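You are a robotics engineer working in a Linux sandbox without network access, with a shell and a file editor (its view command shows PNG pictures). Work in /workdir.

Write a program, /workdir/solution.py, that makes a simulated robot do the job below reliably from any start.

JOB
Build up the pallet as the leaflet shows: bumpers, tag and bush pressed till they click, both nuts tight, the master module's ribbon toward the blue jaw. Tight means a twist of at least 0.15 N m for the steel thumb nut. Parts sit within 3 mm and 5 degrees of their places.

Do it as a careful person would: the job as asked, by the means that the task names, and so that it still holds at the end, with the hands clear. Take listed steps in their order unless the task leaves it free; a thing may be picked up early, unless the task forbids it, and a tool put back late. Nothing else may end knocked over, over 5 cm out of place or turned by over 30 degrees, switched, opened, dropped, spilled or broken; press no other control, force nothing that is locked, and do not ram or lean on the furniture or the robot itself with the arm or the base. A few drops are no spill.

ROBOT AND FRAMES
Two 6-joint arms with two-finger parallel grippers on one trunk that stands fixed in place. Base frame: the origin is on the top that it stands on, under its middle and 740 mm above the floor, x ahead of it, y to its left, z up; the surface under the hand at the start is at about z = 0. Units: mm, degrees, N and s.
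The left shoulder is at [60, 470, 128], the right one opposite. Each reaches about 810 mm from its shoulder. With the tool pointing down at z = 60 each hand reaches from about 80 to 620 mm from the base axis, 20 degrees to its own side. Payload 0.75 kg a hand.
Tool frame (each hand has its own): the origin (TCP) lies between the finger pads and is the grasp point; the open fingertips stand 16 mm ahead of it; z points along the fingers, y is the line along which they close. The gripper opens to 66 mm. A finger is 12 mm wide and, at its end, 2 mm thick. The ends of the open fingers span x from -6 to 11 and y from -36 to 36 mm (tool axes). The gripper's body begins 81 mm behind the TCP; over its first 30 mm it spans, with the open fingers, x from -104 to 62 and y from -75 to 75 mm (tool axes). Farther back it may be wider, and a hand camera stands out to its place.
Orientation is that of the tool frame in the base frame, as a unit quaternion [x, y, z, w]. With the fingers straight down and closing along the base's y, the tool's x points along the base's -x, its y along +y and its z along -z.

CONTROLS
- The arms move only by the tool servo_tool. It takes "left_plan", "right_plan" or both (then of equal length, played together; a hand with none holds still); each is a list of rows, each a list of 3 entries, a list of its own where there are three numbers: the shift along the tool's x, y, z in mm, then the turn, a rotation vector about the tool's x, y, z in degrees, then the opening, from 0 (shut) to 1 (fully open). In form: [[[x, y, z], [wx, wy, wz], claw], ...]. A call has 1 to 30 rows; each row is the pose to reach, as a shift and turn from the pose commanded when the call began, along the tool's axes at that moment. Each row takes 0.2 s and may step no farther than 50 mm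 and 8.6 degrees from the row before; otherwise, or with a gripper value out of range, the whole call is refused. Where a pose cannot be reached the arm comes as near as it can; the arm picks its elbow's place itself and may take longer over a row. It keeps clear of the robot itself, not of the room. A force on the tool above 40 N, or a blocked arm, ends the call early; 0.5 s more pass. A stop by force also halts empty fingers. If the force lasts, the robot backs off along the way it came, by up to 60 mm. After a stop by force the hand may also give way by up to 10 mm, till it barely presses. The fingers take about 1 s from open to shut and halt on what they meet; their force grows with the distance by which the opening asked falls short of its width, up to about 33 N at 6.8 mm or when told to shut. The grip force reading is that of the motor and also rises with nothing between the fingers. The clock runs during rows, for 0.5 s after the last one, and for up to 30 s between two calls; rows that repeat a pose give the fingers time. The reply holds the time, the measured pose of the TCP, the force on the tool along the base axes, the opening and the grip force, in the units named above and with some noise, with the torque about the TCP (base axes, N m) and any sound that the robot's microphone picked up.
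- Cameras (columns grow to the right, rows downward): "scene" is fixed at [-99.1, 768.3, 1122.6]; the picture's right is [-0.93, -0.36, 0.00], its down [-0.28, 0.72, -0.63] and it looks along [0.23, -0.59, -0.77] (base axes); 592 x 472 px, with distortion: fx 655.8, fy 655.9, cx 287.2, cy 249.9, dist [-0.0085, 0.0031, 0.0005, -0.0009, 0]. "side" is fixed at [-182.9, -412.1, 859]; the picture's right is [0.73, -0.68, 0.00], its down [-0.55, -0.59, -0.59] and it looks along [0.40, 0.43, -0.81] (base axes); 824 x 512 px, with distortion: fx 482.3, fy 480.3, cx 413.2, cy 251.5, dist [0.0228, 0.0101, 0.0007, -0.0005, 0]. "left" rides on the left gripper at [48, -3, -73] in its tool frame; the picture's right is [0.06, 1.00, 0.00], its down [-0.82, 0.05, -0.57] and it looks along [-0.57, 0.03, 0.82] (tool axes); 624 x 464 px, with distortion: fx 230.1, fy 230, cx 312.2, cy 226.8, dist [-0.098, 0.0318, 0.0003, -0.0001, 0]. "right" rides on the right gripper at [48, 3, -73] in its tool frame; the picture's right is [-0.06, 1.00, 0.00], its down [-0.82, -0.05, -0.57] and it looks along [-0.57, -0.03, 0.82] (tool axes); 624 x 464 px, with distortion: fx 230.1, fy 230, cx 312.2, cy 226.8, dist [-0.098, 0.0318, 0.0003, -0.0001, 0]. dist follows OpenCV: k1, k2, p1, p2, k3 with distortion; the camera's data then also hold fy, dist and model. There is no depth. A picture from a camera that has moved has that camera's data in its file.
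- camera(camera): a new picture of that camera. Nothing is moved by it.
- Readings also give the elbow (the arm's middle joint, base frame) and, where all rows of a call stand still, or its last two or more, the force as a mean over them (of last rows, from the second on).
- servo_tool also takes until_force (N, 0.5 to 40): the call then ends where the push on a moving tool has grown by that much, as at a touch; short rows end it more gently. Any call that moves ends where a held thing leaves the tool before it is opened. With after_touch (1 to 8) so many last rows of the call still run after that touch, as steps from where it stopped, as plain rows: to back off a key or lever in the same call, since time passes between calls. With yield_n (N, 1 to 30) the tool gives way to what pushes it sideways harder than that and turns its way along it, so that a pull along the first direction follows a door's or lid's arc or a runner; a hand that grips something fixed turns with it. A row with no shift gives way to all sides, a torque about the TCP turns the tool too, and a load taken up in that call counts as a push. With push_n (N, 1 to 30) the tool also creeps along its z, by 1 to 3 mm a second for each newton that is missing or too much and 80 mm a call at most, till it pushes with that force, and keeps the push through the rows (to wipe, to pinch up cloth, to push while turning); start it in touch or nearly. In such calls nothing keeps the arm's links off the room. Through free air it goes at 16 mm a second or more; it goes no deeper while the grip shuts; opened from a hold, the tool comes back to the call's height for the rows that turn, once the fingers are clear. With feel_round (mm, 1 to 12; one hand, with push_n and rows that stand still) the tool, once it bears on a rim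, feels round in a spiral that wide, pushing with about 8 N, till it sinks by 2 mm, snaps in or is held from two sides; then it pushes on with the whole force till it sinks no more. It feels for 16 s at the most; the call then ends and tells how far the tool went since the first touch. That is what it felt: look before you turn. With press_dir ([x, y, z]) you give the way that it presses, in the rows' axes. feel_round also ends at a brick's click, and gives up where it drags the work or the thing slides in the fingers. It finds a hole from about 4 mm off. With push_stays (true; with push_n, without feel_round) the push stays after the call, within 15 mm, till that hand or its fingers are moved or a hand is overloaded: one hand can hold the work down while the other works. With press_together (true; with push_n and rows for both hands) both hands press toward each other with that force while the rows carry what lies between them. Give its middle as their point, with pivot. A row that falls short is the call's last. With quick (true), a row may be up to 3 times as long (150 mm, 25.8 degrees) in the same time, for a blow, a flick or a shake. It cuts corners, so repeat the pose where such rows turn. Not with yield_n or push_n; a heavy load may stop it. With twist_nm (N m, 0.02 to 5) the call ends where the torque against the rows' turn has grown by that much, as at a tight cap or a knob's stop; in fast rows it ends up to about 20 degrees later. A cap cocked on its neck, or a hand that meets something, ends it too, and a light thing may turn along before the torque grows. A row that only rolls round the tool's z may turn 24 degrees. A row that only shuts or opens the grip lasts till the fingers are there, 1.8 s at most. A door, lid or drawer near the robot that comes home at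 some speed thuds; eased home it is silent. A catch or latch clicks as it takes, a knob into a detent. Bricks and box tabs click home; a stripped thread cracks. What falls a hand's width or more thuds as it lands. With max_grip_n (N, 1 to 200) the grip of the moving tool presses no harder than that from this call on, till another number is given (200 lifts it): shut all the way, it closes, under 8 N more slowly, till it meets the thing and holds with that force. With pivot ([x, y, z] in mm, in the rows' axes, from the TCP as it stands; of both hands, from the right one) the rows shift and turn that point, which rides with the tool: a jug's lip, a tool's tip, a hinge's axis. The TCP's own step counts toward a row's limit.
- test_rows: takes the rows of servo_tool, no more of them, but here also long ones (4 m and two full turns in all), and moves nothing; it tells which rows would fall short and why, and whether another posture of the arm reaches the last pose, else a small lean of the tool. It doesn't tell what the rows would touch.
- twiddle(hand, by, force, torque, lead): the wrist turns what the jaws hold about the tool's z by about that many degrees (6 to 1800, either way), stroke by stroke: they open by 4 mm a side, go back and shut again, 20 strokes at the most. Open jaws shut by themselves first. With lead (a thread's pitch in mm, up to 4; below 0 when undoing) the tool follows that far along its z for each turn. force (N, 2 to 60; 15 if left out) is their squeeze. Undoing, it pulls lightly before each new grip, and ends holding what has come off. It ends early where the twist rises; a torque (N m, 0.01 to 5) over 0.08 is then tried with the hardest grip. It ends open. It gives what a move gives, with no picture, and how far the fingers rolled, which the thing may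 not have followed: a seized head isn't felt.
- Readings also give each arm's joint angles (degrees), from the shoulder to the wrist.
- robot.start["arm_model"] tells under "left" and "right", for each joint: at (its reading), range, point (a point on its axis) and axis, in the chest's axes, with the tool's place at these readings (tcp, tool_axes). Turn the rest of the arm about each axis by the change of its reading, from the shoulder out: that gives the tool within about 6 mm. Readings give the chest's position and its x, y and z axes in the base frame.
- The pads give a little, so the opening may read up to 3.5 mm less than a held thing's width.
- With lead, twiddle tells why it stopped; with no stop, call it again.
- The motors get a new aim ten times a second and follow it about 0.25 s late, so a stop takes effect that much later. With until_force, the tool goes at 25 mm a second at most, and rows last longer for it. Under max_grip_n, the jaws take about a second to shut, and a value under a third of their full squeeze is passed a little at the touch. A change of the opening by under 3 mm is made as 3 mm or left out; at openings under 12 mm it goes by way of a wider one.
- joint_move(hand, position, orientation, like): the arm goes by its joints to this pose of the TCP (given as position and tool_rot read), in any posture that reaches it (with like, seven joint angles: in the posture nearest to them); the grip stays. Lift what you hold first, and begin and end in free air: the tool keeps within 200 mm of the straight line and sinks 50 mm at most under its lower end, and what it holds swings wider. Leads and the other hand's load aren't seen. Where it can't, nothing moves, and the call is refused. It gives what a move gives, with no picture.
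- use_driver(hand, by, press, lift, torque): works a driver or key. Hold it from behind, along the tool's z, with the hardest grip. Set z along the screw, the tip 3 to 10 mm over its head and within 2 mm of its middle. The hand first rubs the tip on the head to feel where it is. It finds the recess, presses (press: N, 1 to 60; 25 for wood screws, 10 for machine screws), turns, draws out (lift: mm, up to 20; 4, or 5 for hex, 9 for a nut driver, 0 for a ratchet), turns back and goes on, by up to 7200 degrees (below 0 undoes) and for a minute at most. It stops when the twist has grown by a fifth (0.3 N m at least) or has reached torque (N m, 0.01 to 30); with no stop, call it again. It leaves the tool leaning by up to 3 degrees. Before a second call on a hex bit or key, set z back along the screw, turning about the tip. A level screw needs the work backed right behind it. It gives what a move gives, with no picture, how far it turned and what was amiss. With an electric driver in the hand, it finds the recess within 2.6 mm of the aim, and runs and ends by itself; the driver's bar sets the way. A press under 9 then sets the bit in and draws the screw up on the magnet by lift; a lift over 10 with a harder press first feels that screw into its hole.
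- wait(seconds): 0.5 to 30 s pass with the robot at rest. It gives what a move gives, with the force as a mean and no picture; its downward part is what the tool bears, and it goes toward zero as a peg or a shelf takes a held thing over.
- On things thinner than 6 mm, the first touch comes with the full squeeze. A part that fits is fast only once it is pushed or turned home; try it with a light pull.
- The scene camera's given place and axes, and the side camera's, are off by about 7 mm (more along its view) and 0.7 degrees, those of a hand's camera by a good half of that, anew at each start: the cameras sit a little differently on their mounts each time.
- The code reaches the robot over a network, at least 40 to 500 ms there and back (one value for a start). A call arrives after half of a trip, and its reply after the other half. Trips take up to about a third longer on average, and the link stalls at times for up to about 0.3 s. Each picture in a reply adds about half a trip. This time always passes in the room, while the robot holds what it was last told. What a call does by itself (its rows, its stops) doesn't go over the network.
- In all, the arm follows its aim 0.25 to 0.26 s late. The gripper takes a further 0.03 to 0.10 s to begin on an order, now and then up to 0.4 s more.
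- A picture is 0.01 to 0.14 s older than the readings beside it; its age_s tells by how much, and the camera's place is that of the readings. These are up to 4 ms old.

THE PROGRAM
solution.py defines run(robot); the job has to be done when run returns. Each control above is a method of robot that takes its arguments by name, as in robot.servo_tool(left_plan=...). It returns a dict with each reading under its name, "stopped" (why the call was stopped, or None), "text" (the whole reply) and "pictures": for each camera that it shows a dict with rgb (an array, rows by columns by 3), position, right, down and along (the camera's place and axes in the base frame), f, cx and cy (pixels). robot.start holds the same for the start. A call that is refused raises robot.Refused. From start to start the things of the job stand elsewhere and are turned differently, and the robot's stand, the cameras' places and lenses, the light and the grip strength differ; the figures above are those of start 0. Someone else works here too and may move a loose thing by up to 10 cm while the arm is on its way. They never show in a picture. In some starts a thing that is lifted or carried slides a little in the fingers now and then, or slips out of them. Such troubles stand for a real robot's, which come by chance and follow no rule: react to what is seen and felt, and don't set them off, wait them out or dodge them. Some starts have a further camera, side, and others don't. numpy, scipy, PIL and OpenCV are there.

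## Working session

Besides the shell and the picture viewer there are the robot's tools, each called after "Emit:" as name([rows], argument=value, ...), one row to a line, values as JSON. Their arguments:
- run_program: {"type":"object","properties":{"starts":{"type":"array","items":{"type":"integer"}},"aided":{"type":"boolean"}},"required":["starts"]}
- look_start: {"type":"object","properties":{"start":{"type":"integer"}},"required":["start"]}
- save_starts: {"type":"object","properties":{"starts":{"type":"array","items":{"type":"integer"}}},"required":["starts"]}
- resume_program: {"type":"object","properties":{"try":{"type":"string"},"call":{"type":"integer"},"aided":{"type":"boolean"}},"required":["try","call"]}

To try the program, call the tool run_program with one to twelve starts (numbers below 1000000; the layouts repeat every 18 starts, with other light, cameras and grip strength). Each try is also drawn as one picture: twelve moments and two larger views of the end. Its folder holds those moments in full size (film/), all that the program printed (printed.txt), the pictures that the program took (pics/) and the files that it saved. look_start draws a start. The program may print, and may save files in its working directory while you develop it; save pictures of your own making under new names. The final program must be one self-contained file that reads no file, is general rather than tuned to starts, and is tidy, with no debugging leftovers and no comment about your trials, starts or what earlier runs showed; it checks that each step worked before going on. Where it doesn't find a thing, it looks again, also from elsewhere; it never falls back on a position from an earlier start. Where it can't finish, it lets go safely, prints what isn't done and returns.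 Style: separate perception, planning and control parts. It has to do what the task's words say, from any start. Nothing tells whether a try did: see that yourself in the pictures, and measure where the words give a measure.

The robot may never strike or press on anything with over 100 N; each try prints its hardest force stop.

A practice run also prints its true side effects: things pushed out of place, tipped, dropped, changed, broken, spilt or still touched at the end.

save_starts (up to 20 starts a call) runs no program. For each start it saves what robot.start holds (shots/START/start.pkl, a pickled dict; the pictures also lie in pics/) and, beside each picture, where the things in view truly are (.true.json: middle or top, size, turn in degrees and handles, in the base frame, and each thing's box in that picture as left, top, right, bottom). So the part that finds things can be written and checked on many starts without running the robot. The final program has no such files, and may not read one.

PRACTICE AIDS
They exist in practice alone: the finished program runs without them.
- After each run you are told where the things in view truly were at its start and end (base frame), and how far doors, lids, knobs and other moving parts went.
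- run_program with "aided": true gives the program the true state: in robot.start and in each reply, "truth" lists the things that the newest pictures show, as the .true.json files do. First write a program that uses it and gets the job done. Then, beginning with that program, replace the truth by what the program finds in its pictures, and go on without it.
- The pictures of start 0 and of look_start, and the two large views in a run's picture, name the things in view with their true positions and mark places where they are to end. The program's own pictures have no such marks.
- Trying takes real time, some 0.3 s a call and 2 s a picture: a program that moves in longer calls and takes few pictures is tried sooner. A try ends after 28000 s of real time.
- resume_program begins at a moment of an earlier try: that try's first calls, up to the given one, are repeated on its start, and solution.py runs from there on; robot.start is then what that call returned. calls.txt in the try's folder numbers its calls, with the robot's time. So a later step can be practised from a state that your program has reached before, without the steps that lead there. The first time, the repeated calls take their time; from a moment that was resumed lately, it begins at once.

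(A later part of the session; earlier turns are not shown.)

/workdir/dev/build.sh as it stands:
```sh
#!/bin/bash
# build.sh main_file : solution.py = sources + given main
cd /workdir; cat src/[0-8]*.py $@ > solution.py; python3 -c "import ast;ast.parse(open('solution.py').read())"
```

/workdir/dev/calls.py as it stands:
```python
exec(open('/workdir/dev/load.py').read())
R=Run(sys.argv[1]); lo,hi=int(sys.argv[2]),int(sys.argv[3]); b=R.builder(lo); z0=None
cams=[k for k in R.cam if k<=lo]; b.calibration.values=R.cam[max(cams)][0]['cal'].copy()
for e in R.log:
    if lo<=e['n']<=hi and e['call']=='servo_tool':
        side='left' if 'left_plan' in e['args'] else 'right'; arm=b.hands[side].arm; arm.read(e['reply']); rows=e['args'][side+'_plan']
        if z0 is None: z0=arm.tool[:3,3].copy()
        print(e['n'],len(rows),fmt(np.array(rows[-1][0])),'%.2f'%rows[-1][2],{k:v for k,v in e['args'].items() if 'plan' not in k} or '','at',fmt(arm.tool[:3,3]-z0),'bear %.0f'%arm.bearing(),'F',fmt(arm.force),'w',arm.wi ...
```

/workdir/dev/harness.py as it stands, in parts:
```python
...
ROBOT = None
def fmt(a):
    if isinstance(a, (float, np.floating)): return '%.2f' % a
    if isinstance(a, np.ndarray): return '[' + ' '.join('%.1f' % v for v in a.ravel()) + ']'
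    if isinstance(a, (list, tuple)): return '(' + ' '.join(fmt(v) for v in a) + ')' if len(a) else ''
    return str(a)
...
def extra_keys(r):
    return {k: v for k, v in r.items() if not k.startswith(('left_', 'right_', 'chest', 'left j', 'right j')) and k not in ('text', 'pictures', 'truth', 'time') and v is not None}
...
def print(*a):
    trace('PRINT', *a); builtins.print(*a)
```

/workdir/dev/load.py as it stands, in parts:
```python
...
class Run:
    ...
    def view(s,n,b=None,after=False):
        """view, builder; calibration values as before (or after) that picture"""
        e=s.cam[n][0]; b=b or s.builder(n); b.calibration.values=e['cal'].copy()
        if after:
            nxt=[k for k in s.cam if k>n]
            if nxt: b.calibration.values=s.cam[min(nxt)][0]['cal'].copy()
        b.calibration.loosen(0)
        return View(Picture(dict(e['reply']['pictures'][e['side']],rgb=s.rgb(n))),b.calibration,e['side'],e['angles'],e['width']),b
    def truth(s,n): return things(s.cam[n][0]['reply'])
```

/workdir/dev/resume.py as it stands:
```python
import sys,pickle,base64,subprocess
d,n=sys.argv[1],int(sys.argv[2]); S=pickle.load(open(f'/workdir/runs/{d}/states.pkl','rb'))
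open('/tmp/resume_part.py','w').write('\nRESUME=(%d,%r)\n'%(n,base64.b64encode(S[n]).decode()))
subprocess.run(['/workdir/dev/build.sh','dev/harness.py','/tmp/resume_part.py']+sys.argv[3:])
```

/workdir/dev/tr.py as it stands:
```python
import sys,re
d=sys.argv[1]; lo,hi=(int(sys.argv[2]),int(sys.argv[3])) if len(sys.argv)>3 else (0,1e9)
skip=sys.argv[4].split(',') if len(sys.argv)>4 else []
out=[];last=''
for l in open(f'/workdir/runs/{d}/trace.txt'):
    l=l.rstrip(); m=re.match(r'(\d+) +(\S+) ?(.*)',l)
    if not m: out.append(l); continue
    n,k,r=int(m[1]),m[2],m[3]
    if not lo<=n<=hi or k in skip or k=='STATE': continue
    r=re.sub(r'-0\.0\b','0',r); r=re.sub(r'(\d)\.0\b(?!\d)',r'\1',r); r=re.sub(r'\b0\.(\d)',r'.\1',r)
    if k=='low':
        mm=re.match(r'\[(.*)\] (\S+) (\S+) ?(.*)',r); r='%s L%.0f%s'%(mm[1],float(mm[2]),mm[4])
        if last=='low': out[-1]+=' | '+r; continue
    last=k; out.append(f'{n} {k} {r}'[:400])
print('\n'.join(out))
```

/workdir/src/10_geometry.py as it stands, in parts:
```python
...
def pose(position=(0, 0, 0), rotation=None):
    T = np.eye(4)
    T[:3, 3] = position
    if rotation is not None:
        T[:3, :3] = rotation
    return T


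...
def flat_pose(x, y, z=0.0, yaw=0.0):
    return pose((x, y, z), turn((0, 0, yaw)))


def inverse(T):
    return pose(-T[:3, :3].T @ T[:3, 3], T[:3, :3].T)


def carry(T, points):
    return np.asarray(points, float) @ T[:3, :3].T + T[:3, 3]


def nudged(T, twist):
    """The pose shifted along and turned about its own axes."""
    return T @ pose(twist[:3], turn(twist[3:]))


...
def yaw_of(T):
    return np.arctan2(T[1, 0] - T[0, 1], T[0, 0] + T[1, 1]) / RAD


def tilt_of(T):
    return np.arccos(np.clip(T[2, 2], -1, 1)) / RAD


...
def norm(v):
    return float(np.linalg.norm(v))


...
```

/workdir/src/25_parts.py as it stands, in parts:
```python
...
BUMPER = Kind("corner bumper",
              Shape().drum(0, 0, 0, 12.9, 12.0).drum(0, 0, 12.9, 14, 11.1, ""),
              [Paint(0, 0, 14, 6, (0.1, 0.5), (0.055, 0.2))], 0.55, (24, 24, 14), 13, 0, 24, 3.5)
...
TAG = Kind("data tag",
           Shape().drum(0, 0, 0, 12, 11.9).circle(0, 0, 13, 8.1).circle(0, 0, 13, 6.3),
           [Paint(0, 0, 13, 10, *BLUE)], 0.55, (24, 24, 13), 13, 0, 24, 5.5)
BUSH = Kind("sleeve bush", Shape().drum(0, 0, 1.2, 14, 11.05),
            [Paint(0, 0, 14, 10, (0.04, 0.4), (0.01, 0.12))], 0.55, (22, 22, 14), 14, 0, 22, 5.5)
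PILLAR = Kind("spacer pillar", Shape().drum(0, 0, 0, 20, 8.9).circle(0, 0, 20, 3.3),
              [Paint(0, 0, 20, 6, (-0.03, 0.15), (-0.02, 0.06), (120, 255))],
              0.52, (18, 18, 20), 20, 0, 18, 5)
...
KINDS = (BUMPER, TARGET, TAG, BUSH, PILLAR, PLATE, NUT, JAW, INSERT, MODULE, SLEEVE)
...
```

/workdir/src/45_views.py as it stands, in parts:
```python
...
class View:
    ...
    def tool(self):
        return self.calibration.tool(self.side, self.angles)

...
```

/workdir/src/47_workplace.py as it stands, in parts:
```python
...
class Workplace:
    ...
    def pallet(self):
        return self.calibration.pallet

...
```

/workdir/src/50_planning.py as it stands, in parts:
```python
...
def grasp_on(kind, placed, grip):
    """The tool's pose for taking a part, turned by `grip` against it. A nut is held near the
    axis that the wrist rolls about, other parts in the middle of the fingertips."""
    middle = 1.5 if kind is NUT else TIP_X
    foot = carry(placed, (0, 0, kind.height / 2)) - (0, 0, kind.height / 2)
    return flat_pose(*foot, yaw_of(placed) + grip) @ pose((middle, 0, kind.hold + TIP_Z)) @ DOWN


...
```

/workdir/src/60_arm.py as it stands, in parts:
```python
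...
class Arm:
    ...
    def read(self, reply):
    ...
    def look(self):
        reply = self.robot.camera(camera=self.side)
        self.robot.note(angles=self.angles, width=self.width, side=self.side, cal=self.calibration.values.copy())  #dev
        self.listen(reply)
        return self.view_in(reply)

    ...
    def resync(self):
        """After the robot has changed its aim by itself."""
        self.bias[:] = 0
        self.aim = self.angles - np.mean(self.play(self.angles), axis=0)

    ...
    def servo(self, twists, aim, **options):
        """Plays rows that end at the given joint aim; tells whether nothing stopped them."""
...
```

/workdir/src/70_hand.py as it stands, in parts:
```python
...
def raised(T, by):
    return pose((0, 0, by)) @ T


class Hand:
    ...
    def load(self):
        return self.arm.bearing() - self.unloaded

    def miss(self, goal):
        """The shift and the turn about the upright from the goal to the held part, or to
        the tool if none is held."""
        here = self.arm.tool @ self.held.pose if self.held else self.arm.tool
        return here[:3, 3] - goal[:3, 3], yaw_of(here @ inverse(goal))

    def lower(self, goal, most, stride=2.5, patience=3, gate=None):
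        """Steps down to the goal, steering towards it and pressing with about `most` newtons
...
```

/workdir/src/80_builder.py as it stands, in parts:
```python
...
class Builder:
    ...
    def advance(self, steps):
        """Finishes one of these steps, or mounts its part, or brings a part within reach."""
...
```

View /workdir/start0/pics/000_scene.png

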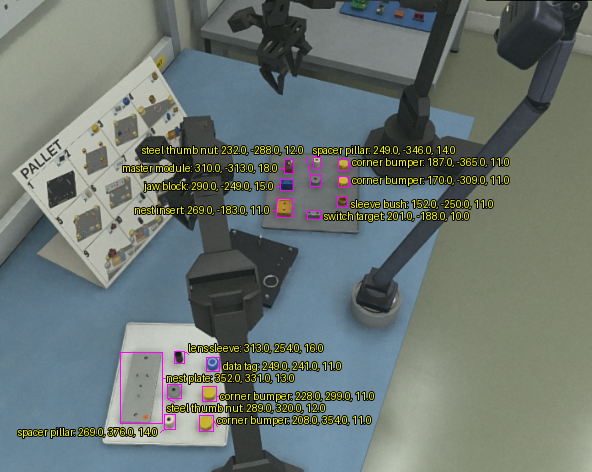

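```bash
cd /workdir; python3 dev/tr.py 024_start14 257 427 x; echo; python3 dev/tr.py 024_start14 522 641 x
```

```text
257 ===== left sleeve bush at (0, 58) [157.9 50.3 -.2] 9.20
261 again sleeve bush .77 64 [.8 .5 -3 -.2 -.2 0]
263 again sleeve bush .76 91 [.3 .2 .3 -.2 -.1 0]
264 low .5 -.3 1.5 -.1 L0 | -.7 -.1 -1.2 .5 L-0
266 closed 20.90 [1.6 .9 2.8 0 .1 -.4]
270 held (.83 .82) 83 [1.7 .1 3.6 .2 -1.3 0]
273 still .75 .83
273 low .5 .1 8 .1 L0 | 0 -.4 6.4 .1 L1 | .2 -.8 3.3 .1 L1 | .1 -.7 2.9 .1 L10 | .1 -.6 2.9 -.2 L7 | .1 -.6 2.9 -.2 L9
284 still .77 .83
284 low -.5 .7 7.6 -.2 L0 | -.3 .5 4.7 -.2 L-0 | -.2 .4 3.1 .1 L3 | -.2 .3 3.1 .2 L9 | -.1 .3 3.1 .2 L9 | 0 .1 3.1 0 L7
296 still .65 .83
296 low -1.2 1.5 4.6 .3 L0 | -1.6 1.8 2.9 .1 L-1 | -1.1 1.1 3 -.1 L7 | -1.1 1 3 -.2 L10 | -1.1 .9 3.1 -.3 L11
305 still .69 .83
305 low -.1 .8 5.7 -.3 L0 | .1 .9 3.1 -.3 L3 | .1 .9 3 -.3 L9 | .1 .8 2.9 .3 L12 | .2 .8 2.9 .3 L8 | .2 .8 8.8 .3 L8 | .2 .8 8.8 .3 L11 | .3 .8 8.8 -.1 L15 | .3 .7 8.8 -.2 L17 | .4 .8 8.8 -.2 L20 | .4 .8 8.8 -.2 L20 | .4 .6 8.9 -.2 L18 | .4 .6 8.9 .1 L18 | .8 -1.9 8.7 .5 L5 | 1 -3.5 8.6 .5 L19 | 1.1 -3.6 8.7 .1 L14 | 1.1 -3.6 8.6 -.2 L16 | 1.2 -3.6 8.6 -.2 L17
320 seated e bush [1.2 -3.6 2.6]
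325 pallet left .83 160 3.25
325 at seat ((.66 57 [.8 1 .3 .5 -4.9 0]) (.87 59 [2.8 .8 1.5 1.2 -13 0]))
325 TRUTH [-3.4 .4] (13.00 34.00) 14 -108.00
325 PRINT Trying again: the sleeve bush at (0, 58) doesn't sit in its place
325 ===== left sleeve bush at (0, 58) [337.1 98.8 15.5] 14.45
327 again sleeve bush .81 47 [.7 -.9 .9 -.4 -.7 0]
329 again sleeve bush .81 67 [-.3 .4 .4 -.7 .2 0]
330 low -.7 -.2 1.1 -.1 L0 | -.5 0 -1.2 .3 L1
332 closed 20.90 [.2 .3 2 .1 .2 -.2]
336 held (.78 .54) 83 [1.8 0 1.4 -.8 -10.9 -.1]
339 still .52 .78
339 held (.70 .71) 85 [.2 -.2 3.2 -.7 -7.1 -.1]
339 low -2.4 -.2 9.7 0 L-0 | -1.3 .6 7.5 0 L1 | -1.1 1.1 4.5 0 L2 | -.5 -.3 3.9 0 L5 | -.6 -.3 3.8 -.1 L6 | -.4 -.3 3.9 -.2 L8 | -.5 -.3 3.9 -.2 L8
350 still .57 .70
350 low -1.3 -.8 5.8 .2 L0 | -.7 .1 3.6 .3 L1 | -.7 .1 3.3 0 L6 | -.7 .1 3.3 -.2 L8 | -.7 0 3.3 -.1 L9
359 still .55 .70
359 low -.1 -.4 5.4 -.3 L0 | -.1 -.4 4.6 0 L8 | -.2 -.4 4.6 0 L8 | -.2 -.4 4.6 0 L6
367 still .57 .70
367 low .1 .4 4.6 .1 L0 | .2 .3 3.5 .1 L4 | .2 .3 3.4 .1 L5 | .2 .2 3.4 .1 L9 | .2 .2 3.4 -.1 L9 | .2 .2 3.4 -.1 L7
378 still .58 .70
378 low -.3 2 5.4 .2 L0 | -.2 1.8 5.3 .1 L1 | -.2 1.1 5.3 .2 L2 | -1.1 -.9 3.4 .1 L-1 | -.7 -1.3 3.4 -.1 L5 | -.6 -1.3 3.3 -.2 L7 | -.6 -1.3 3.3 -.2 L7 | -.6 -1.4 3.4 -.1 L7
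390 still .51 .70
390 held (.75 .77) 82 [1.5 -.1 2.1 -.4 -10.5 0]
390 low 1.4 -.2 7.6 .2 L-0 | 0 -.1 3.6 0 L2 | .2 .4 3.1 -.1 L6 | .4 1 2.1 -.1 L6 | .4 1 2.1 -.1 L8 | .4 1 8 -.1 L8 | .5 1 8 -.1 L14 | .5 1 7.9 0 L19 | .5 .9 7.9 0 L18
397 seated e bush [.5 .9 1.9]
402 at seat ((.82 54 [.1 .5 .8 .5 .1 0]) (.83 54 [.1 .5 1 .8 .1 0]))
402 TRUTH [-3.2 1.6] (15.00 29.00) 0 -44.00
402 ===== left finish sleeve bush at (0, 58)
405 low -.3 2.6 9.9 .1 L0 | -.9 1.8 9.6 -.1 L2 | -.6 .7 9.5 -.2 L3 | -.4 .6 9.4 -.2 L5
409 press [-.3 .4 1.2] 9.79 None
410 press [.1 .1 .9] 16.12 None
411 press [.2 -.1 .9] 19.15 None
412 press [.3 -.3 .9] 22.54 None
413 press [.4 -.4 .8] 27.39 None
414 pushed [.4 -.9 .8] 34.31 None
415 PRINT Trying again: the sleeve bush at (0, 58) doesn't click
415 ===== left finish sleeve bush at (0, 58)
419 low .7 -.9 11.9 0 L0 | -.1 -.2 9.8 0 L9
421 press [-.1 -.3 1.8] 13.00 None
422 press [-.1 -.2 1.8] 15.64 None
423 press [0 -.2 1.7] 20.53 None
424 press [0 -.3 1.6] 23.27 None
425 press [.1 -.3 .7] 26.19 snap
425 pushed [.1 -.3 .7] 27.86 snap
427 at seat ((.76 52 [.1 .4 -.2 1 -.2 0]) (.68 78 [-2.8 -3 11.2 10.7 12.7 0]))
427 TRUTH [-3.3 1.2] (14.00 28.00) 0 -45.00
427 ===== left spacer pillar at (-58, 0) [282.4 463.7 2.6] 8.93

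522 at seat ((.96 231 [.5 .3 0 0 0 .1]) (.96 231 [.5 .3 0 0 0 0]))
522 TRUTH [-3.3 1.1] (34.00 51.00) 0 -90.00
522 ===== left steel thumb nut at (-58, 0) [274.5 403.1 6.8] 12.24
524 again steel thumb nut .53 82 [-.8 2.5 -5.1 -.7 .2 0]
526 again steel thumb nut .52 120 [.4 .1 1.3 -.6 -.5 0]
527 low 2.7 1 1 .2 L0 | -.6 -.8 -1.5 -.3 L-1
529 closed 24.50 [1.1 .9 1.7 .2 .1 .3]
532 held (.56 .55) 137 [.9 -.1 3.1 -.6 1.2 0]
535 still .57 .56
535 low 1 -.8 6.4 .3 L0 | -.3 .2 3 .3 L-0 | .2 .3 1.8 .2 L7 | .2 .3 1.8 .2 L9 | .2 .3 1.9 -.5 L3 | .2 .3 1.8 -.5 L9
540 seated mb nut [.2 .3 -.9]
546 at seat ((.50 108 [.2 -.9 7.5 -.1 1 0]) (.52 110 [.1 -1.2 8.3 -.4 1.8 0]))
546 TRUTH [-4.3 1.8] (48.00 63.00) 0 -157.00
546 ===== left finish steel thumb nut at (-58, 0)
549 centre [.3 -1.3 -1.7]
550 centre [.4 .5 -3.5]
551 centre [-.8 .7 -3.7]
552 centre [-2.6 2.4 -3.7]
555 stroke False 317.66 .00 24.50 4.92 [.2 1 2]
559 centre [.6 -.8 .2]
561 stroke False 317.94 .00 24.80 4.03 [-.7 .2 .5]
565 centre [.5 -.6 1.1]
567 stroke False 317.69 .00 24.80 3.15 [-.1 -.1 1.3]
571 centre [.3 -.1 -.6]
573 stroke False 317.34 .00 24.50 2.27 [.2 -.5 -.4]
577 centre [-.4 .4 -.3]
579 stroke False 318.15 .00 24.80 1.39 [-2.1 1 .8]
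583 centre [-.6 -.8 -.3]
584 centre [-.3 -1.3 .1]
585 centre [1.2 -.5 0]
586 centre [-.2 -1.6 -.1]
589 stroke False 317.22 .00 24.10 .51 [-.3 .3 -1]
593 centre [-.4 0 1]
595 REPLY servo_tool {'stopped': 'stopped in row 20 (left hand): the torque grew by the amount asked; the commanded pose is now the measured one'}
595 stroke True 221.20 .00 24.80 -.11 [.2 -.3 2.2]
599 centre [-.3 0 -1.7]
603 twists [28 22 34]
603 stroke True 7.26 .31 24.80 -.13 [.1 .3 -2.5]
607 at seat ((.54 106 [.3 -.5 -.6 -3.3 -.9 0]) (.53 107 [.7 -.3 -.2 -2.5 -2.4 0]))
607 TRUTH [-4.1 .7] (42.00 57.00) 0 -118.00
607 ===== right steel thumb nut at (58, 0) [205.5 -215.6 -.1] 18.25
610 again steel thumb nut .60 78 [-.7 .7 .4 -.5 -.3 0]
612 again steel thumb nut .47 114 [0 .6 2.2 -1 .1 0]
613 low 1.2 .4 1.3 .2 L0 | -.5 .5 -1 .3 L-0
615 closed 24.50 [.4 -.8 1.4 .1 0 -.3]
618 held (.50 .47) 125 [.3 -.4 1.9 -.8 .5 0]
621 still .46 .50
621 low -.6 1 11.6 .1 L-0 | 1.6 .2 11 0 L0 | -.8 .2 8.1 -.1 L2 | 0 .3 6.9 -.2 L1 | .5 1.1 7.2 -.2 L1 | -.2 -.8 1.4 -.2 L0 | -.2 -1.2 1.5 .3 L1 | -.2 -1.1 1.9 .3 L4 | -.2 -.4 2 0 L3 | -.1 -.5 1.4 0 L7 | -.1 -.5 1.4 0 L8 | -.1 -.5 1.5 -.2 L4 | -.1 -.5 1.9 -.2 L5 | .1 -.3 2.1 .1 L5 | .1 -.3 2.2 .2 L6
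635 seated mb nut [.1 -.3 -.5]
640 at seat ((.17 92 [-3.1 .2 3 1 -3.3 0]) (.46 82 [-7.8 7.7 .9 -5 -11.3 0]))
640 TRUTH [1.1 7.9] (36.00 69.00) 45 -149.00
640 PRINT Trying again: the steel thumb nut at (58, 0) doesn't sit in its place
```

```bash
cd /workdir; python3 dev/calls.py 024_start14 618 640; for r in runs/022_* runs/024_*; do echo $r; grep "seated" $r/trace.txt | grep "mb nut" ; done
```

```text
619 3 [1.4 0.6 10.3] 0.00  at [0.0 0.0 0.0] bear 1 F [-6.5 -15.7 -3.7] w 24.5  
620 4 [2.0 -2.1 -16.2] 0.00  at [-2.6 1.0 -4.2] bear -5 F [7.8 16.9 0.4] w 24.5  
622 1 [-3.3 2.7 2.4] 0.00  at [-0.4 0.2 -4.8] bear -4 F [3.5 9.0 -1.9] w 24.5  
623 1 [1.4 -2.8 2.5] 0.00  at [-2.8 0.3 -7.7] bear -3 F [7.1 15.4 1.4] w 24.5  
624 1 [-2.1 2.5 2.4] 0.00  at [-1.9 0.3 -8.9] bear -3 F [6.7 15.2 0.8] w 24.5  
625 1 [-0.3 -0.1 2.5] 0.00  at [-1.5 1.0 -8.6] bear -3 F [5.6 12.8 0.2] w 24.5  
626 1 [-1.0 -0.8 2.5] 0.00  at [-2.1 -0.8 -14.4] bear -4 F [6.1 17.4 0.3] w 24.5  
627 1 [0.6 0.4 2.0] 0.00  at [-2.2 -1.2 -14.3] bear -3 F [0.2 1.1 -3.2] w 24.5  
628 1 [1.0 0.6 2.1] 0.00  at [-2.1 -1.1 -13.9] bear -1 F [-1.7 -4.8 -2.2] w 24.5  
629 1 [0.9 0.5 1.7] 0.00  at [-2.1 -0.5 -13.8] bear -1 F [-1.9 -2.1 -1.7] w 24.5  
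630 1 [0.3 0.3 1.8] 0.00  at [-2.0 -0.5 -14.4] bear 3 F [2.6 4.8 4.1] w 24.5  
631 1 [0.4 0.2 -0.1] 0.00  at [-2.1 -0.6 -14.4] bear 3 F [2.8 5.4 4.5] w 24.5  
632 1 [0.5 0.2 -0.2] 0.00  at [-2.1 -0.6 -14.3] bear -1 F [-5.5 -10.8 -3.9] w 24.5  
633 1 [0.3 0.2 1.7] 0.00  at [-2.0 -0.6 -13.9] bear 1 F [-7.4 -15.6 -3.5] w 24.5  
634 1 [-0.0 0.1 0.8] 0.00  at [-1.9 -0.4 -13.7] bear 0 F [-6.8 -15.2 -4.1] w 24.5  
635 1 [0.0 -0.1 1.2] 0.00  at [-1.9 -0.4 -13.6] bear 2 F [-5.6 -13.2 -1.8] w 24.5  
636 3 [0.0 0.0 0.0] 0.00 {'twist_nm': 0.1} at [-1.1 2.6 -10.1] bear 1 F [-2.7 -6.1 -1.0] w 24.5  
637 1 [0.0 -0.0 -1.0] 0.00  at [-0.8 3.0 -10.1] bear -0 F [-1.3 -3.0 -1.1] w 24.5  
638 1 [0.0 0.0 0.0] 0.56  at [-0.5 3.8 -8.1] bear 0 F [-1.3 -0.2 0.3] w 37.4  
639 5 [1.6 0.0 -28.8] 0.56  at [-0.3 3.2 25.0] bear 2 F [-5.5 -15.3 -2.7] w 37.4  
runs/022_start10
476 seated mb nut [0.1 -1.1 -1.2]
585 seated mb nut [-0.6 0.3 -1.2]
runs/022_start4
423 seated mb nut [-0.2 0.2 -2.8]
526 seated mb nut [-0.0 -0.1 0.8]
runs/022_start6
runs/022_start7
418 seated mb nut [-0.6 -0.2 -0.8]
511 seated mb nut [0.3 -0.1 -1.0]
runs/022_start8
401 seated mb nut [-0.1 0.1 -0.5]
500 seated mb nut [0.0 0.4 -0.1]
runs/022_start9
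407 seated mb nut [-0.5 -1.0 -1.9]
504 seated mb nut [-0.3 0.6 -0.4]
runs/024_start11
456 seated mb nut [-0.8 0.5 -0.5]
555 seated mb nut [-0.2 -0.5 -0.4]
runs/024_start12
411 seated mb nut [-0.3 0.5 -0.5]
519 seated mb nut [-0.3 -1.3 -1.0]
runs/024_start13
481 seated mb nut [0.3 -1.0 -0.3]
584 seated mb nut [0.0 -0.2 1.6]
runs/024_start14
540 seated mb nut [0.2 0.3 -0.9]
635 seated mb nut [0.1 -0.3 -0.5]
runs/024_start15
550 seated mb nut [-0.2 -0.1 -2.6]
647 seated mb nut [-0.5 -1.0 -0.4]
runs/024_start16
433 seated mb nut [-0.4 -1.4 -1.0]
559 seated mb nut [-0.2 -0.7 -0.8]
runs/024_start17
448 seated mb nut [-0.5 -1.4 -0.5]
458 seated mb nut [0.2 -0.4 -0.6]
553 seated mb nut [-0.4 0.3 -1.6]
runs/024_start24
440 seated mb nut [-0.0 0.1 -0.1]
534 seated mb nut [0.2 0.0 -0.8]
```

```bash
cd /workdir; cat dev/load.py; cat > /tmp/a.py <<'E'
exec(open('/workdir/dev/load.py').read())
R=Run('024_start14')
for n in (270,273,284,296,305,325,336,339,350,359,367,378,390,402):
    v=R.view(n,after=True)
    t=[t for t in R.truth(n) if t['name']=='sleeve bush'][0]
    p=[t for t in R.truth(n) if 'pallet' in t['name']][0]
    print(n, v.tool[:3,3], np.array(t['centre']), t['foot_top_z'], t['tilt'], 'inhand', carry(inverse(v.tool), np.array(t['centre'])+(3.3,-1.2,0)), 'pallet',p['centre'],p['yaw'], v.calibration.values[-3:], 'tool tilt %.1f'%(180-tilt_of(v.tool)))
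E
python3 /tmp/a.py
```

```text
import glob,pickle,sys,os,json,time
for f in sorted(glob.glob('/workdir/src/[0-8]*.py')): exec(compile(open(f).read(),f,'exec'))
exec(open('/workdir/dev/show.py').read())
exec(open('/workdir/dev/harness.py').read().split('import builtins')[0])
import copy
def trace(*a):
    if VERBOSE: print(' '.join(fmt(v) for v in a))
VERBOSE=False
np.set_printoptions(precision=2,suppress=True,linewidth=200)
def draw(pic,outs,f=2,crop=None):
    im=zoom(pic.rgb,f).copy()
    for o in outs:
        if o is None or not o.count: continue
        off,w=o.matches(np.zeros(o.count),0.8)
        for p,ww in zip(o.pixels,w):
            cv2.circle(im,tuple(np.round(((p+.5)*f-.5)*8).astype(int)),7,(0,255,0) if ww>.4 else (255,0,0),-1,cv2.LINE_AA,3)
    if crop is not None: im=im[int(crop[1]*f):int(crop[3]*f),int(crop[0]*f):int(crop[2]*f)]
    return im
class Run:
    def __init__(s,d):
        s.d=d; p='/workdir/runs/'+d
        s.log=pickle.load(open(p+'/log.pkl','rb')); s.states=pickle.load(open(p+'/states.pkl','rb'))
        cams=[e for e in s.log if e['call']=='camera']
        fs=sorted([f for f in glob.glob(p+'/pics/*.png') if not os.path.basename(f).startswith('000_')],key=lambda f:int(os.path.basename(f).split('_')[0]))[-len(cams):]
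        s.cam={e['n']:(e,f) for e,f in zip(cams,fs)}
        s.lines=[(int(l.split()[0]),l.rstrip()) for l in open(p+'/trace.txt') if l[0].isdigit()]
    def rgb(s,n): return cv2.imread(s.cam[n][1])[:,:,::-1].copy()
    def builder(s,n):
        ks=[k for k in s.states if k<n] or [min(s.states)]
        return load_state(zlib.decompress(s.states[max(ks)]),None)
    def view(s,n,b=None,after=False):
        """view, builder; calibration values as before (or after) that picture"""
        e=s.cam[n][0]; b=b or s.builder(n); b.calibration.values=e['cal'].copy()
        if after:
            nxt=[k for k in s.cam if k>n]
            if nxt: b.calibration.values=s.cam[min(nxt)][0]['cal'].copy()
        b.calibration.loosen(0)
        return View(Picture(dict(e['reply']['pictures'][e['side']],rgb=s.rgb(n))),b.calibration,e['side'],e['angles'],e['width']),b
    def truth(s,n): return things(s.cam[n][0]['reply'])Traceback (most recent call last):
  File "/tmp/a.py", line 6, in <module>
    p=[t for t in R.truth(n) if 'pallet' in t['name']][0]
      ~~~~~~~~~~~~~~~~~~~~~~~~~~~~~~~~~~~~~~~~~~~~~~~~^^^
IndexError: list index out of range
```

```bash
cd /workdir; cat > /tmp/a.py <<'E'
exec(open('/workdir/dev/load.py').read())
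R=Run('024_start14')
print([ (t['name'],t['centre'],t['yaw']) for t in R.truth(273)])
for n in (270,273,284,296,305,325,336,339,350,359,367,378,390,402):
    v,b=R.view(n,after=True)
    t=[t for t in R.truth(n) if t['name']=='sleeve bush'][0]
    print(n, v.tool[:3,3], np.array(t['centre']), t['foot_top_z'], t['tilt'], 'inhand', carry(inverse(v.tool), np.array(t['centre'])+(3.3,-1.2,0)),  v.calibration.values[-3:], 'tool tilt %.1f'%(180-tilt_of(v.tool)))
E
python3 /tmp/a.py
```

```text
[('switch target', [218.0, 75.0, 20.0], -90.0), ('spacer pillar', [277.0, 466.0, 14.0], -97.0), ('spacer pillar', [171.0, -265.0, 14.0], -121.0), ('nest plate', [330.0, 389.0, 13.0], -97.0), ('nest insert', [305.0, -170.0, 11.0], -121.0), ('jaw block', [269.0, -230.0, 15.0], -121.0), ('master module', [235.0, -288.0, 18.0], 59.0), ('lens sleeve', [260.0, 337.0, 16.0], -97.0), ('corner bumper', [341.0, 166.0, 21.0], -66.0), ('corner bumper', [209.0, 166.0, 21.0], -30.0), ('corner bumper', [341.0, 34.0, 21.0], -127.0), ('corner bumper', [209.0, 34.0, 21.0], -105.0), ('steel thumb nut', [269.0, 406.0, 12.0], -97.0), ('steel thumb nut', [202.0, -213.0, 12.0], -121.0), ('data tag', [217.0, 126.0, 21.0], 142.0), ('sleeve bush', [333.0, 100.0, 30.0], -105.0)]
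270 [337.6   97.33  57.83] [331.  99.  48.] [41.0, 55.0] 0 inhand [3.22 0.52 9.86] [279.19  98.75 -90.04] tool tilt 0.5
273 [339.8   98.84  39.71] [333. 100.  30.] [23.0, 37.0] 1 inhand [ 3.22 -0.01  9.81] [279.07  98.76 -89.98] tool tilt 1.6
284 [338.67  99.71  39.28] [332. 101.  29.] [22.0, 37.0] 1 inhand [ 3.13  0.1  10.35] [279.12  99.03 -89.99] tool tilt 1.3
296 [339.42 100.37  36.33] [333. 101.  27.] [20.0, 34.0] 1 inhand [ 2.87 -0.56  9.41] [279.31  98.94 -89.94] tool tilt 1.5
305 [338.    99.46  37.4 ] [331. 101.  28.] [20.0, 35.0] 1 inhand [3.44 0.29 9.5 ] [279.05  98.78 -89.98] tool tilt 1.6
325 [339.93  95.95  67.72] [333. 102.  24.] [13.0, 34.0] 14 inhand [ 3.34  6.25 43.56] [278.36 101.07 -89.47] tool tilt 1.9
336 [343.74 101.63  57.79] [334. 103.  46.] [39.0, 54.0] 2 inhand [ 3.82  0.24 12.87] [278.34 101.08 -89.32] tool tilt 12.1
339 [340.54 101.58  41.02] [331. 103.  30.] [23.0, 37.0] 1 inhand [ 4.02  0.18 12.  ] [278.27 101.03 -89.32] tool tilt 11.0
350 [340.59 101.21  37.46] [332. 102.  26.] [18.0, 34.0] 3 inhand [ 3.81 -0.45 12.04] [278.39 101.2  -89.3 ] tool tilt 7.3
359 [342.92 101.53  37.03] [334. 103.  25.] [17.0, 33.0] 3 inhand [ 4.05  0.19 12.64] [278.45 101.13 -89.28] tool tilt 7.3
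367 [340.9  102.1   36.26] [332. 104.  24.] [16.0, 32.0] 4 inhand [ 4.01  0.55 12.87] [278.43 101.13 -89.29] tool tilt 7.2
378 [341.51 104.67  37.07] [333. 106.  25.] [17.0, 33.0] 4 inhand [ 3.68  0.01 12.62] [278.37 100.98 -89.32] tool tilt 7.1
390 [342.09 100.18  40.45] [334. 102.  29.] [21.0, 37.0] 4 inhand [ 3.3   0.6  11.97] [278.34 100.84 -89.31] tool tilt 7.2
402 [336.41  97.91  69.73] [333. 103.  22.] [15.0, 29.0] 0 inhand [-6.1   3.14 47.4 ] [278.25 100.79 -89.41] tool tilt 7.5
```

```bash
cd /workdir; ls dev; grep -l feel_round -r dev runs/*/calls.txt 2>/dev/null | head; cat > dev/exp_feel.py <<'E'

def experiment(b):
    def push_in(self, step, seat, entry, attempt):
        off = [(0,0),(2.5,0),(0,2.5),(-2.5,0),(0,-2.5),(-2,-2),(2,2),(3.5,0),(0,3.5)][attempt]
        seat = self.workplace.seat(step) @ flat_pose(0,0,0,yaw_of(inverse(self.workplace.seat(step))@seat))
        goal = raised(seat @ pose((*off,0)), entry - 4)
        short = self.lower(goal, 7, patience=1, gate=4)
        print(attempt, 'stall', fmt(self.miss(seat)[0]), fmt(self.load()))
        if short > 1.9:
            t0=self.arm.reply['time']
            self.arm.servo(np.zeros((3, 6)), self.arm.aim, push_n=8, feel_round=4)
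            self.arm.resync()
            print('  felt', fmt(self.miss(seat)[0]), fmt(self.load()), self.arm.reply['time']-t0, extra_keys(self.arm.reply))
        self.arm.look()
        print('  ', [(t['centre'],t['tilt']) for t in ROBOT.truth if t['name']==step.kind.name], fmt(self.workplace.pallet[:2,3]))
        return False
    Hand.push_in = push_in
    Hand.OFFSETS = [(0,0)]*9
    b.advance(b.stages[3])
E
python3 dev/resume.py 024_start14 257 dev/exp_feel.py
```

```text
arm_fit.py
ba.py
ba0.pkl
ba0.py
base0.py
brief.py
build.sh
calls.py
common.py
data15.py
det.py
det15.py
edit.py
exp10.py
exp12.py
exp13.py
exp14.py
exp17.py
exp18.py
exp20.py
exp23.py
exp7.py
exp8.py
exp9.py
finger_fit.py
harness.py
kin0.py
lagfit.py
load.py
mounts.pkl
pallet_fit.py
palposes.pkl
parts_fit.py
parts_left.pkl
parts_right.pkl
peek.py
replay12.py
resume.py
rings.py
show.py
stats15.py
test_pal.py
tr.py
dev/exp13.py
```

Emit:
resume_program(try="024_start14", call=257, aided=true)

```text
start 14: the program ran to its end; ended at 655 s after 130 calls; force stops 0; side effects: none; picture: runs/025_start14/film.png
truly, at the start (base frame, mm): switch target middle [255.0, -123.0, 10.0], turned -31.0 degrees; spacer pillar middle [277.0, 466.0, 14.0], turned -97.0 degrees; spacer pillar middle [171.0, -265.0, 14.0], turned -121.0 degrees; nest plate middle [330.0, 389.0, 13.0], turned -97.0 degrees; nest insert middle [305.0, -170.0, 11.0], turned -121.0 degrees; jaw block middle [269.0, -230.0, 15.0], turned -121.0 degrees; master module middle [235.0, -288.0, 18.0], turned 59.0 degrees; lens sleeve middle [260.0, 337.0, 16.0], turned -97.0 degrees; corner bumper middle [212.0, 474.0, 11.0], turned -97.0 degrees; corner bumper middle [115.0, -232.0, 11.0], turned -121.0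 degrees; corner bumper middle [205.0, 417.0, 11.0], turned -97.0 degrees; corner bumper middle [145.0, -182.0, 11.0], turned -121.0 degrees; steel thumb nut middle [269.0, 406.0, 12.0], turned -97.0 degrees; steel thumb nut middle [202.0, -213.0, 12.0], turned -121.0 degrees; data tag middle [197.0, 355.0, 11.0], turned -97.0 degrees; sleeve bush middle [176.0, -129.0, 11.0], turned -121.0 degrees
truly, at the end (base frame, mm): switch target middle [214.0, 80.0, 20.0], turned -85.0 degrees; spacer pillar middle [277.0, 466.0, 14.0], turned -97.0 degrees; spacer pillar middle [171.0, -265.0, 14.0], turned -121.0 degrees; nest plate middle [330.0, 389.0, 13.0], turned -97.0 degrees; nest insert middle [305.0, -170.0, 11.0], turned -121.0 degrees; jaw block middle [269.0, -230.0, 15.0], turned -121.0 degrees; master module middle [235.0, -288.0, 18.0], turned 59.0 degrees; lens sleeve middle [260.0, 337.0, 16.0], turned -97.0 degrees; corner bumper middle [329.0, 181.0, 21.0], turned -61.0 degrees; corner bumper middle [198.0, 170.0, 21.0], turned -25.0 degrees; corner bumper middle [340.0, 50.0, 21.0], turned -123.0 degrees; corner bumper middle [209.0, 39.0, 21.0], turned -100.0 degrees; steel thumb nut middle [269.0, 406.0, 12.0], turned -97.0 degrees; steel thumb nut middle [202.0, -213.0, 12.0], turned -121.0 degrees; data tag middle [209.0, 131.0, 21.0], turned 147.0 degrees; sleeve bush middle [154.0, 53.0, 7.0], turned -103.0 degrees
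0 stall [-0.9 -0.6 2.8] 8.86
  felt [-0.7 1.6 1.1] 5.31 16.700000000000045 {'the left tool went since the first touch': [0.2, 3.0, -1.7]}
   [([332.0, 102.0, 23.0], 8)] [279.0 98.7]
1 stall [1.9 0.3 3.5] 7.29
  felt [0.9 0.5 1.2] -0.00 7.800000000000011 {'stopped': 'stopped in row 3 (left hand): it sank and bears again, or is held from two sides; the commanded pose is now the measured one', 'the left tool went since the first touch': [-0.8, -0.2, -2.4], 'stopped in row 3 (left hand)': 'it sank and bears again, or is held from two sides; the commanded pose is now the measured one'}
   [([334.0, 104.0, 24.0], 0)] [279.8 101.6]
2 stall [-0.1 0.5 3.2] 5.78
  felt [0.4 -0.2 3.3] 13.33 16.80000000000001 {'the left tool went since the first touch': [0.5, -0.9, 0.2]}
   [([334.0, 104.0, 24.0], 7)] [280.1 102.0]
3 stall [-1.1 -0.4 2.7] 7.63
  felt [-3.5 2.1 3.0] 4.12 16.80000000000001 {'the left tool went since the first touch': [-2.9, 3.0, 0.1]}
   [([330.0, 108.0, 24.0], 3)] [279.3 102.8]
4 stall [0.7 -2.6 3.3] 5.98
  felt [-7.9 -4.6 1.4] 0.31 15.899999999999977 {'the left tool went since the first touch': [-9.0, -1.6, -1.8]}
   [([324.0, 105.0, 25.0], 1)] [278.9 105.4]
5 stall [-2.3 -1.5 3.7] 8.31
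  felt [-4.5 -13.8 1.2] 10.80 14.399999999999977 {'the left tool went since the first touch': [-2.5, -12.4, -2.4]}
   [([325.0, 97.0, 25.0], 1)] [276.7 105.8]
6 stall [1.9 2.0 4.8] 8.39
  felt [-3.4 11.2 1.5] 5.38 16.800000000000068 {'the left tool went since the first touch': [-5.6, 9.6, -3.1]}
   [([324.0, 124.0, 25.0], 0)] [274.1 107.4]
7 stall [3.7 -0.1 6.1] 10.26
  felt [3.4 -5.9 2.9] 8.32 16.700000000000045 {'the left tool went since the first touch': [-0.1, -5.3, -3.2]}
   [([330.0, 107.0, 25.0], 4)] [274.0 107.1]
8 stall [-0.1 2.6 6.0] 6.69
  felt [4.8 16.3 2.6] 11.13 16.0 {'the left tool went since the first touch': [4.9, 14.1, -3.8]}
   [([329.0, 130.0, 25.0], 1)] [271.8 107.2]
Giving up the sleeve bush at (0, 58) doesn't go in
done 6
```

```bash
cd /workdir; cat > dev/inhand.py <<'E'
exec(open('/workdir/dev/load.py').read())
import re,collections
res=collections.defaultdict(list)
for d in sorted(glob.glob('/workdir/runs/02[24]_*')):
    R=Run(os.path.basename(d))
    # pallet truth is unknown: use the mounted parts at the end of the step
    marks=[(n,l) for n,l in R.lines if '=====' in l]
    for (n0,l),(n1,_) in zip(marks,marks[1:]+[(10**6,'')]):
        m=re.match(r'\d+ ===== (\w+) (.*?) at \((\S+), (\S+)\)',l)
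        if not m or 'finish' in l: continue
        kind=[k for k in KINDS if k.name==m[2]][0]
        held=[(n,x) for n,x in R.lines if n0<=n<n1 and ' held (' in x]
        tr=[(n,x) for n,x in R.lines if n0<n<=n1 and 'TRUTH' in x]
        lows=[n for n,x in R.lines if n0<=n<n1 and (' still ' in x)]
        if not held or not tr or not lows: continue
        n=lows[0]
        tw=np.array(re.findall(r'\[(.*)\]',[x for k,x in held if k<=n][-1])[0].split(),float)
        v,b=R.view(n,after=True)
        ts=[t for t in R.truth(n) if t['name']==kind.name]
        if not ts: continue
        t=min(ts,key=lambda t:norm(np.array(t['centre'])-v.tool[:3,3]))
        # gauge from the parts mounted before
        g=[]
        for st,pl in b.workplace.mounted.items():
            if st.kind in (BUMPER,TAG,BUSH,PILLAR):
                p=(b.workplace.pallet@st.seat)[:3,3]
                c=[q for q in R.truth(n) if q['name']==st.kind.name and norm(np.array(q['centre'][:2])-p[:2])<15 and q is not t]
                if c: g.append(np.array(c[0]['centre'][:2])-p[:2])
        if len(g)<3: continue
        g=np.mean(g,axis=0)
        if kind.period==360: continue
        est=v.tool@nudged(inverse(grasp_on(kind,np.eye(4),0)),tw)
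        c=carry(est,(0,0,kind.height/2)); tc=np.array(t['centre'])-(*g,0)
        e=v.tool[:3,:3].T@(c-tc)
        res[kind.name].append((*e,len(lows),int(re.findall(r'start(\d+)',d)[0])))
for k,a in res.items():
    a=np.array(a); print(k,len(a),'mean',a[:,:3].mean(0),'sd',a[:,:3].std(0),'tries',a[:,3].astype(int))
    print('   x',a[:,0].round(1),'\n   z',a[:,2].round(1))
E
python3 dev/inhand.py
```

```text
corner bumper 13 mean [0.2  0.04 0.08] sd [0.4  0.88 0.34] tries [1 1 1 1 1 1 1 1 1 1 1 1 1]
   x [-0.1  1.2  0.3  0.  -0.5 -0.2  0.4  0.4  0.3  0.   0.2  0.6  0.1] 
   z [-0.1  0.2 -0.3  0.2  0.1  0.2 -0.6 -0.3  0.9  0.   0.2  0.1  0.2]
switch target 13 mean [-0.26 -0.04  0.08] sd [0.64 0.46 0.36] tries [1 1 1 1 1 1 1 1 1 1 1 1 1]
   x [-0.4 -0.8  0.4  0.5 -0.4  0.9 -0.9 -1.3 -0.4 -0.5 -0.9  0.3  0.1] 
   z [ 0.2  0.2 -0.6 -0.2  0.1  0.7 -0.2  0.3 -0.2  0.7  0.   0.2 -0.3]
data tag 13 mean [-0.24 -0.07 -0.02] sd [0.31 0.5  0.39] tries [1 1 1 1 1 1 1 1 1 1 1 1 1]
   x [-0.5  0.4 -0.5  0.4 -0.3 -0.7 -0.1 -0.4 -0.2 -0.2 -0.5 -0.2 -0.2] 
   z [-0.7  0.1 -0.1  0.1 -0.  -0.3  0.5  0.3  0.3 -0.7  0.1  0.5 -0.3]
sleeve bush 14 mean [-0.42  0.09  0.93] sd [0.41 0.45 0.52] tries [1 1 1 1 1 1 1 1 4 6 1 1 1 1]
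   x [-0.8 -0.9 -0.2 -0.7 -0.1 -0.2 -0.5 -0.2 -0.6  0.5 -0.6 -0.6 -1.   0. ] 
   z [ 0.7  0.8  0.9  0.7  0.8  0.8  1.2  1.7  1.1 -0.6  1.3  0.6  1.7  1.1]
spacer pillar 26 mean [0.18 0.05 0.1 ] sd [0.4  0.61 0.36] tries [1 1 1 1 1 1 1 1 1 1 1 1 1 1 1 1 1 1 1 1 1 1 1 1 1 1]
   x [-0.   0.7  0.6  0.   0.4 -0.5 -0.2  0.4  0.6 -0.4  0.3  0.9  0.3  0.3  0.   0.6 -0.3  0.7 -0.5  0.2 -0.1  0.6 -0.5  0.3 -0.1  0.4] 
   z [ 0.2  0.2  0.   0.3  0.4  0.5  0.3  0.1 -0.6  0.5  0.4 -0.  -0.4  0.5 -0.2 -0.9  0.4 -0.4  0.1  0.5  0.1 -0.3  0.5  0.   0.2 -0.1]
steel thumb nut 26 mean [-0.51 -0.03  0.83] sd [0.64 0.65 0.95] tries [1 1 1 1 1 1 1 1 1 1 1 1 1 1 1 1 1 1 1 1 1 1 2 1 1 1]
   x [-0.8 -0.6 -1.8  0.4 -1.7 -0.8 -0.5  0.  -0.6  0.1 -0.5 -0.1 -0.1 -0.3 -0.5  0.7  0.1 -1.6 -1.2 -0.4 -0.6 -0.4  0.  -1.2  0.3 -1.1] 
   z [ 0.9  1.2  2.9 -0.5  2.8  0.8  0.   0.3  0.6  0.7  0.9  0.   0.8  1.3  0.6 -1.3  0.8  1.6  2.7 -0.5  1.2  0.6  0.8  1.2  0.1  1. ]
nest insert 12 mean [-0.28  0.05 -0.23] sd [0.31 0.36 0.32] tries [1 1 1 1 1 1 1 1 1 1 1 1]
   x [-0.2 -0.7  0.3 -0.7 -0.2 -0.5  0.1 -0.2 -0.2 -0.7 -0.  -0.2] 
   z [ 0.3 -0.8 -0.6  0.  -0.7 -0.3 -0.2 -0.  -0.3 -0.1 -0.1  0. ]
jaw block 12 mean [-0.69  0.24  0.53] sd [0.28 0.4  0.33] tries [1 1 1 1 1 1 1 1 1 1 1 1]
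   x [-0.7 -0.  -0.8 -0.6 -1.2 -0.6 -0.5 -0.6 -1.  -0.6 -0.8 -1. ] 
   z [ 0.4  1.  -0.2  0.6  0.2  0.7  0.8  0.9  0.3  0.6  0.3  0.7]
lens sleeve 11 mean [-0.54 -0.11  1.57] sd [0.43 0.47 0.56] tries [1 1 1 1 1 1 1 2 1 1 1]
   x [-0.2 -0.5 -1.  -0.8  0.1 -1.4 -0.4 -0.3 -0.4 -0.1 -1. ] 
   z [1.  1.1 2.7 2.5 1.7 1.7 1.7 1.1 0.9 1.5 1.6]
```

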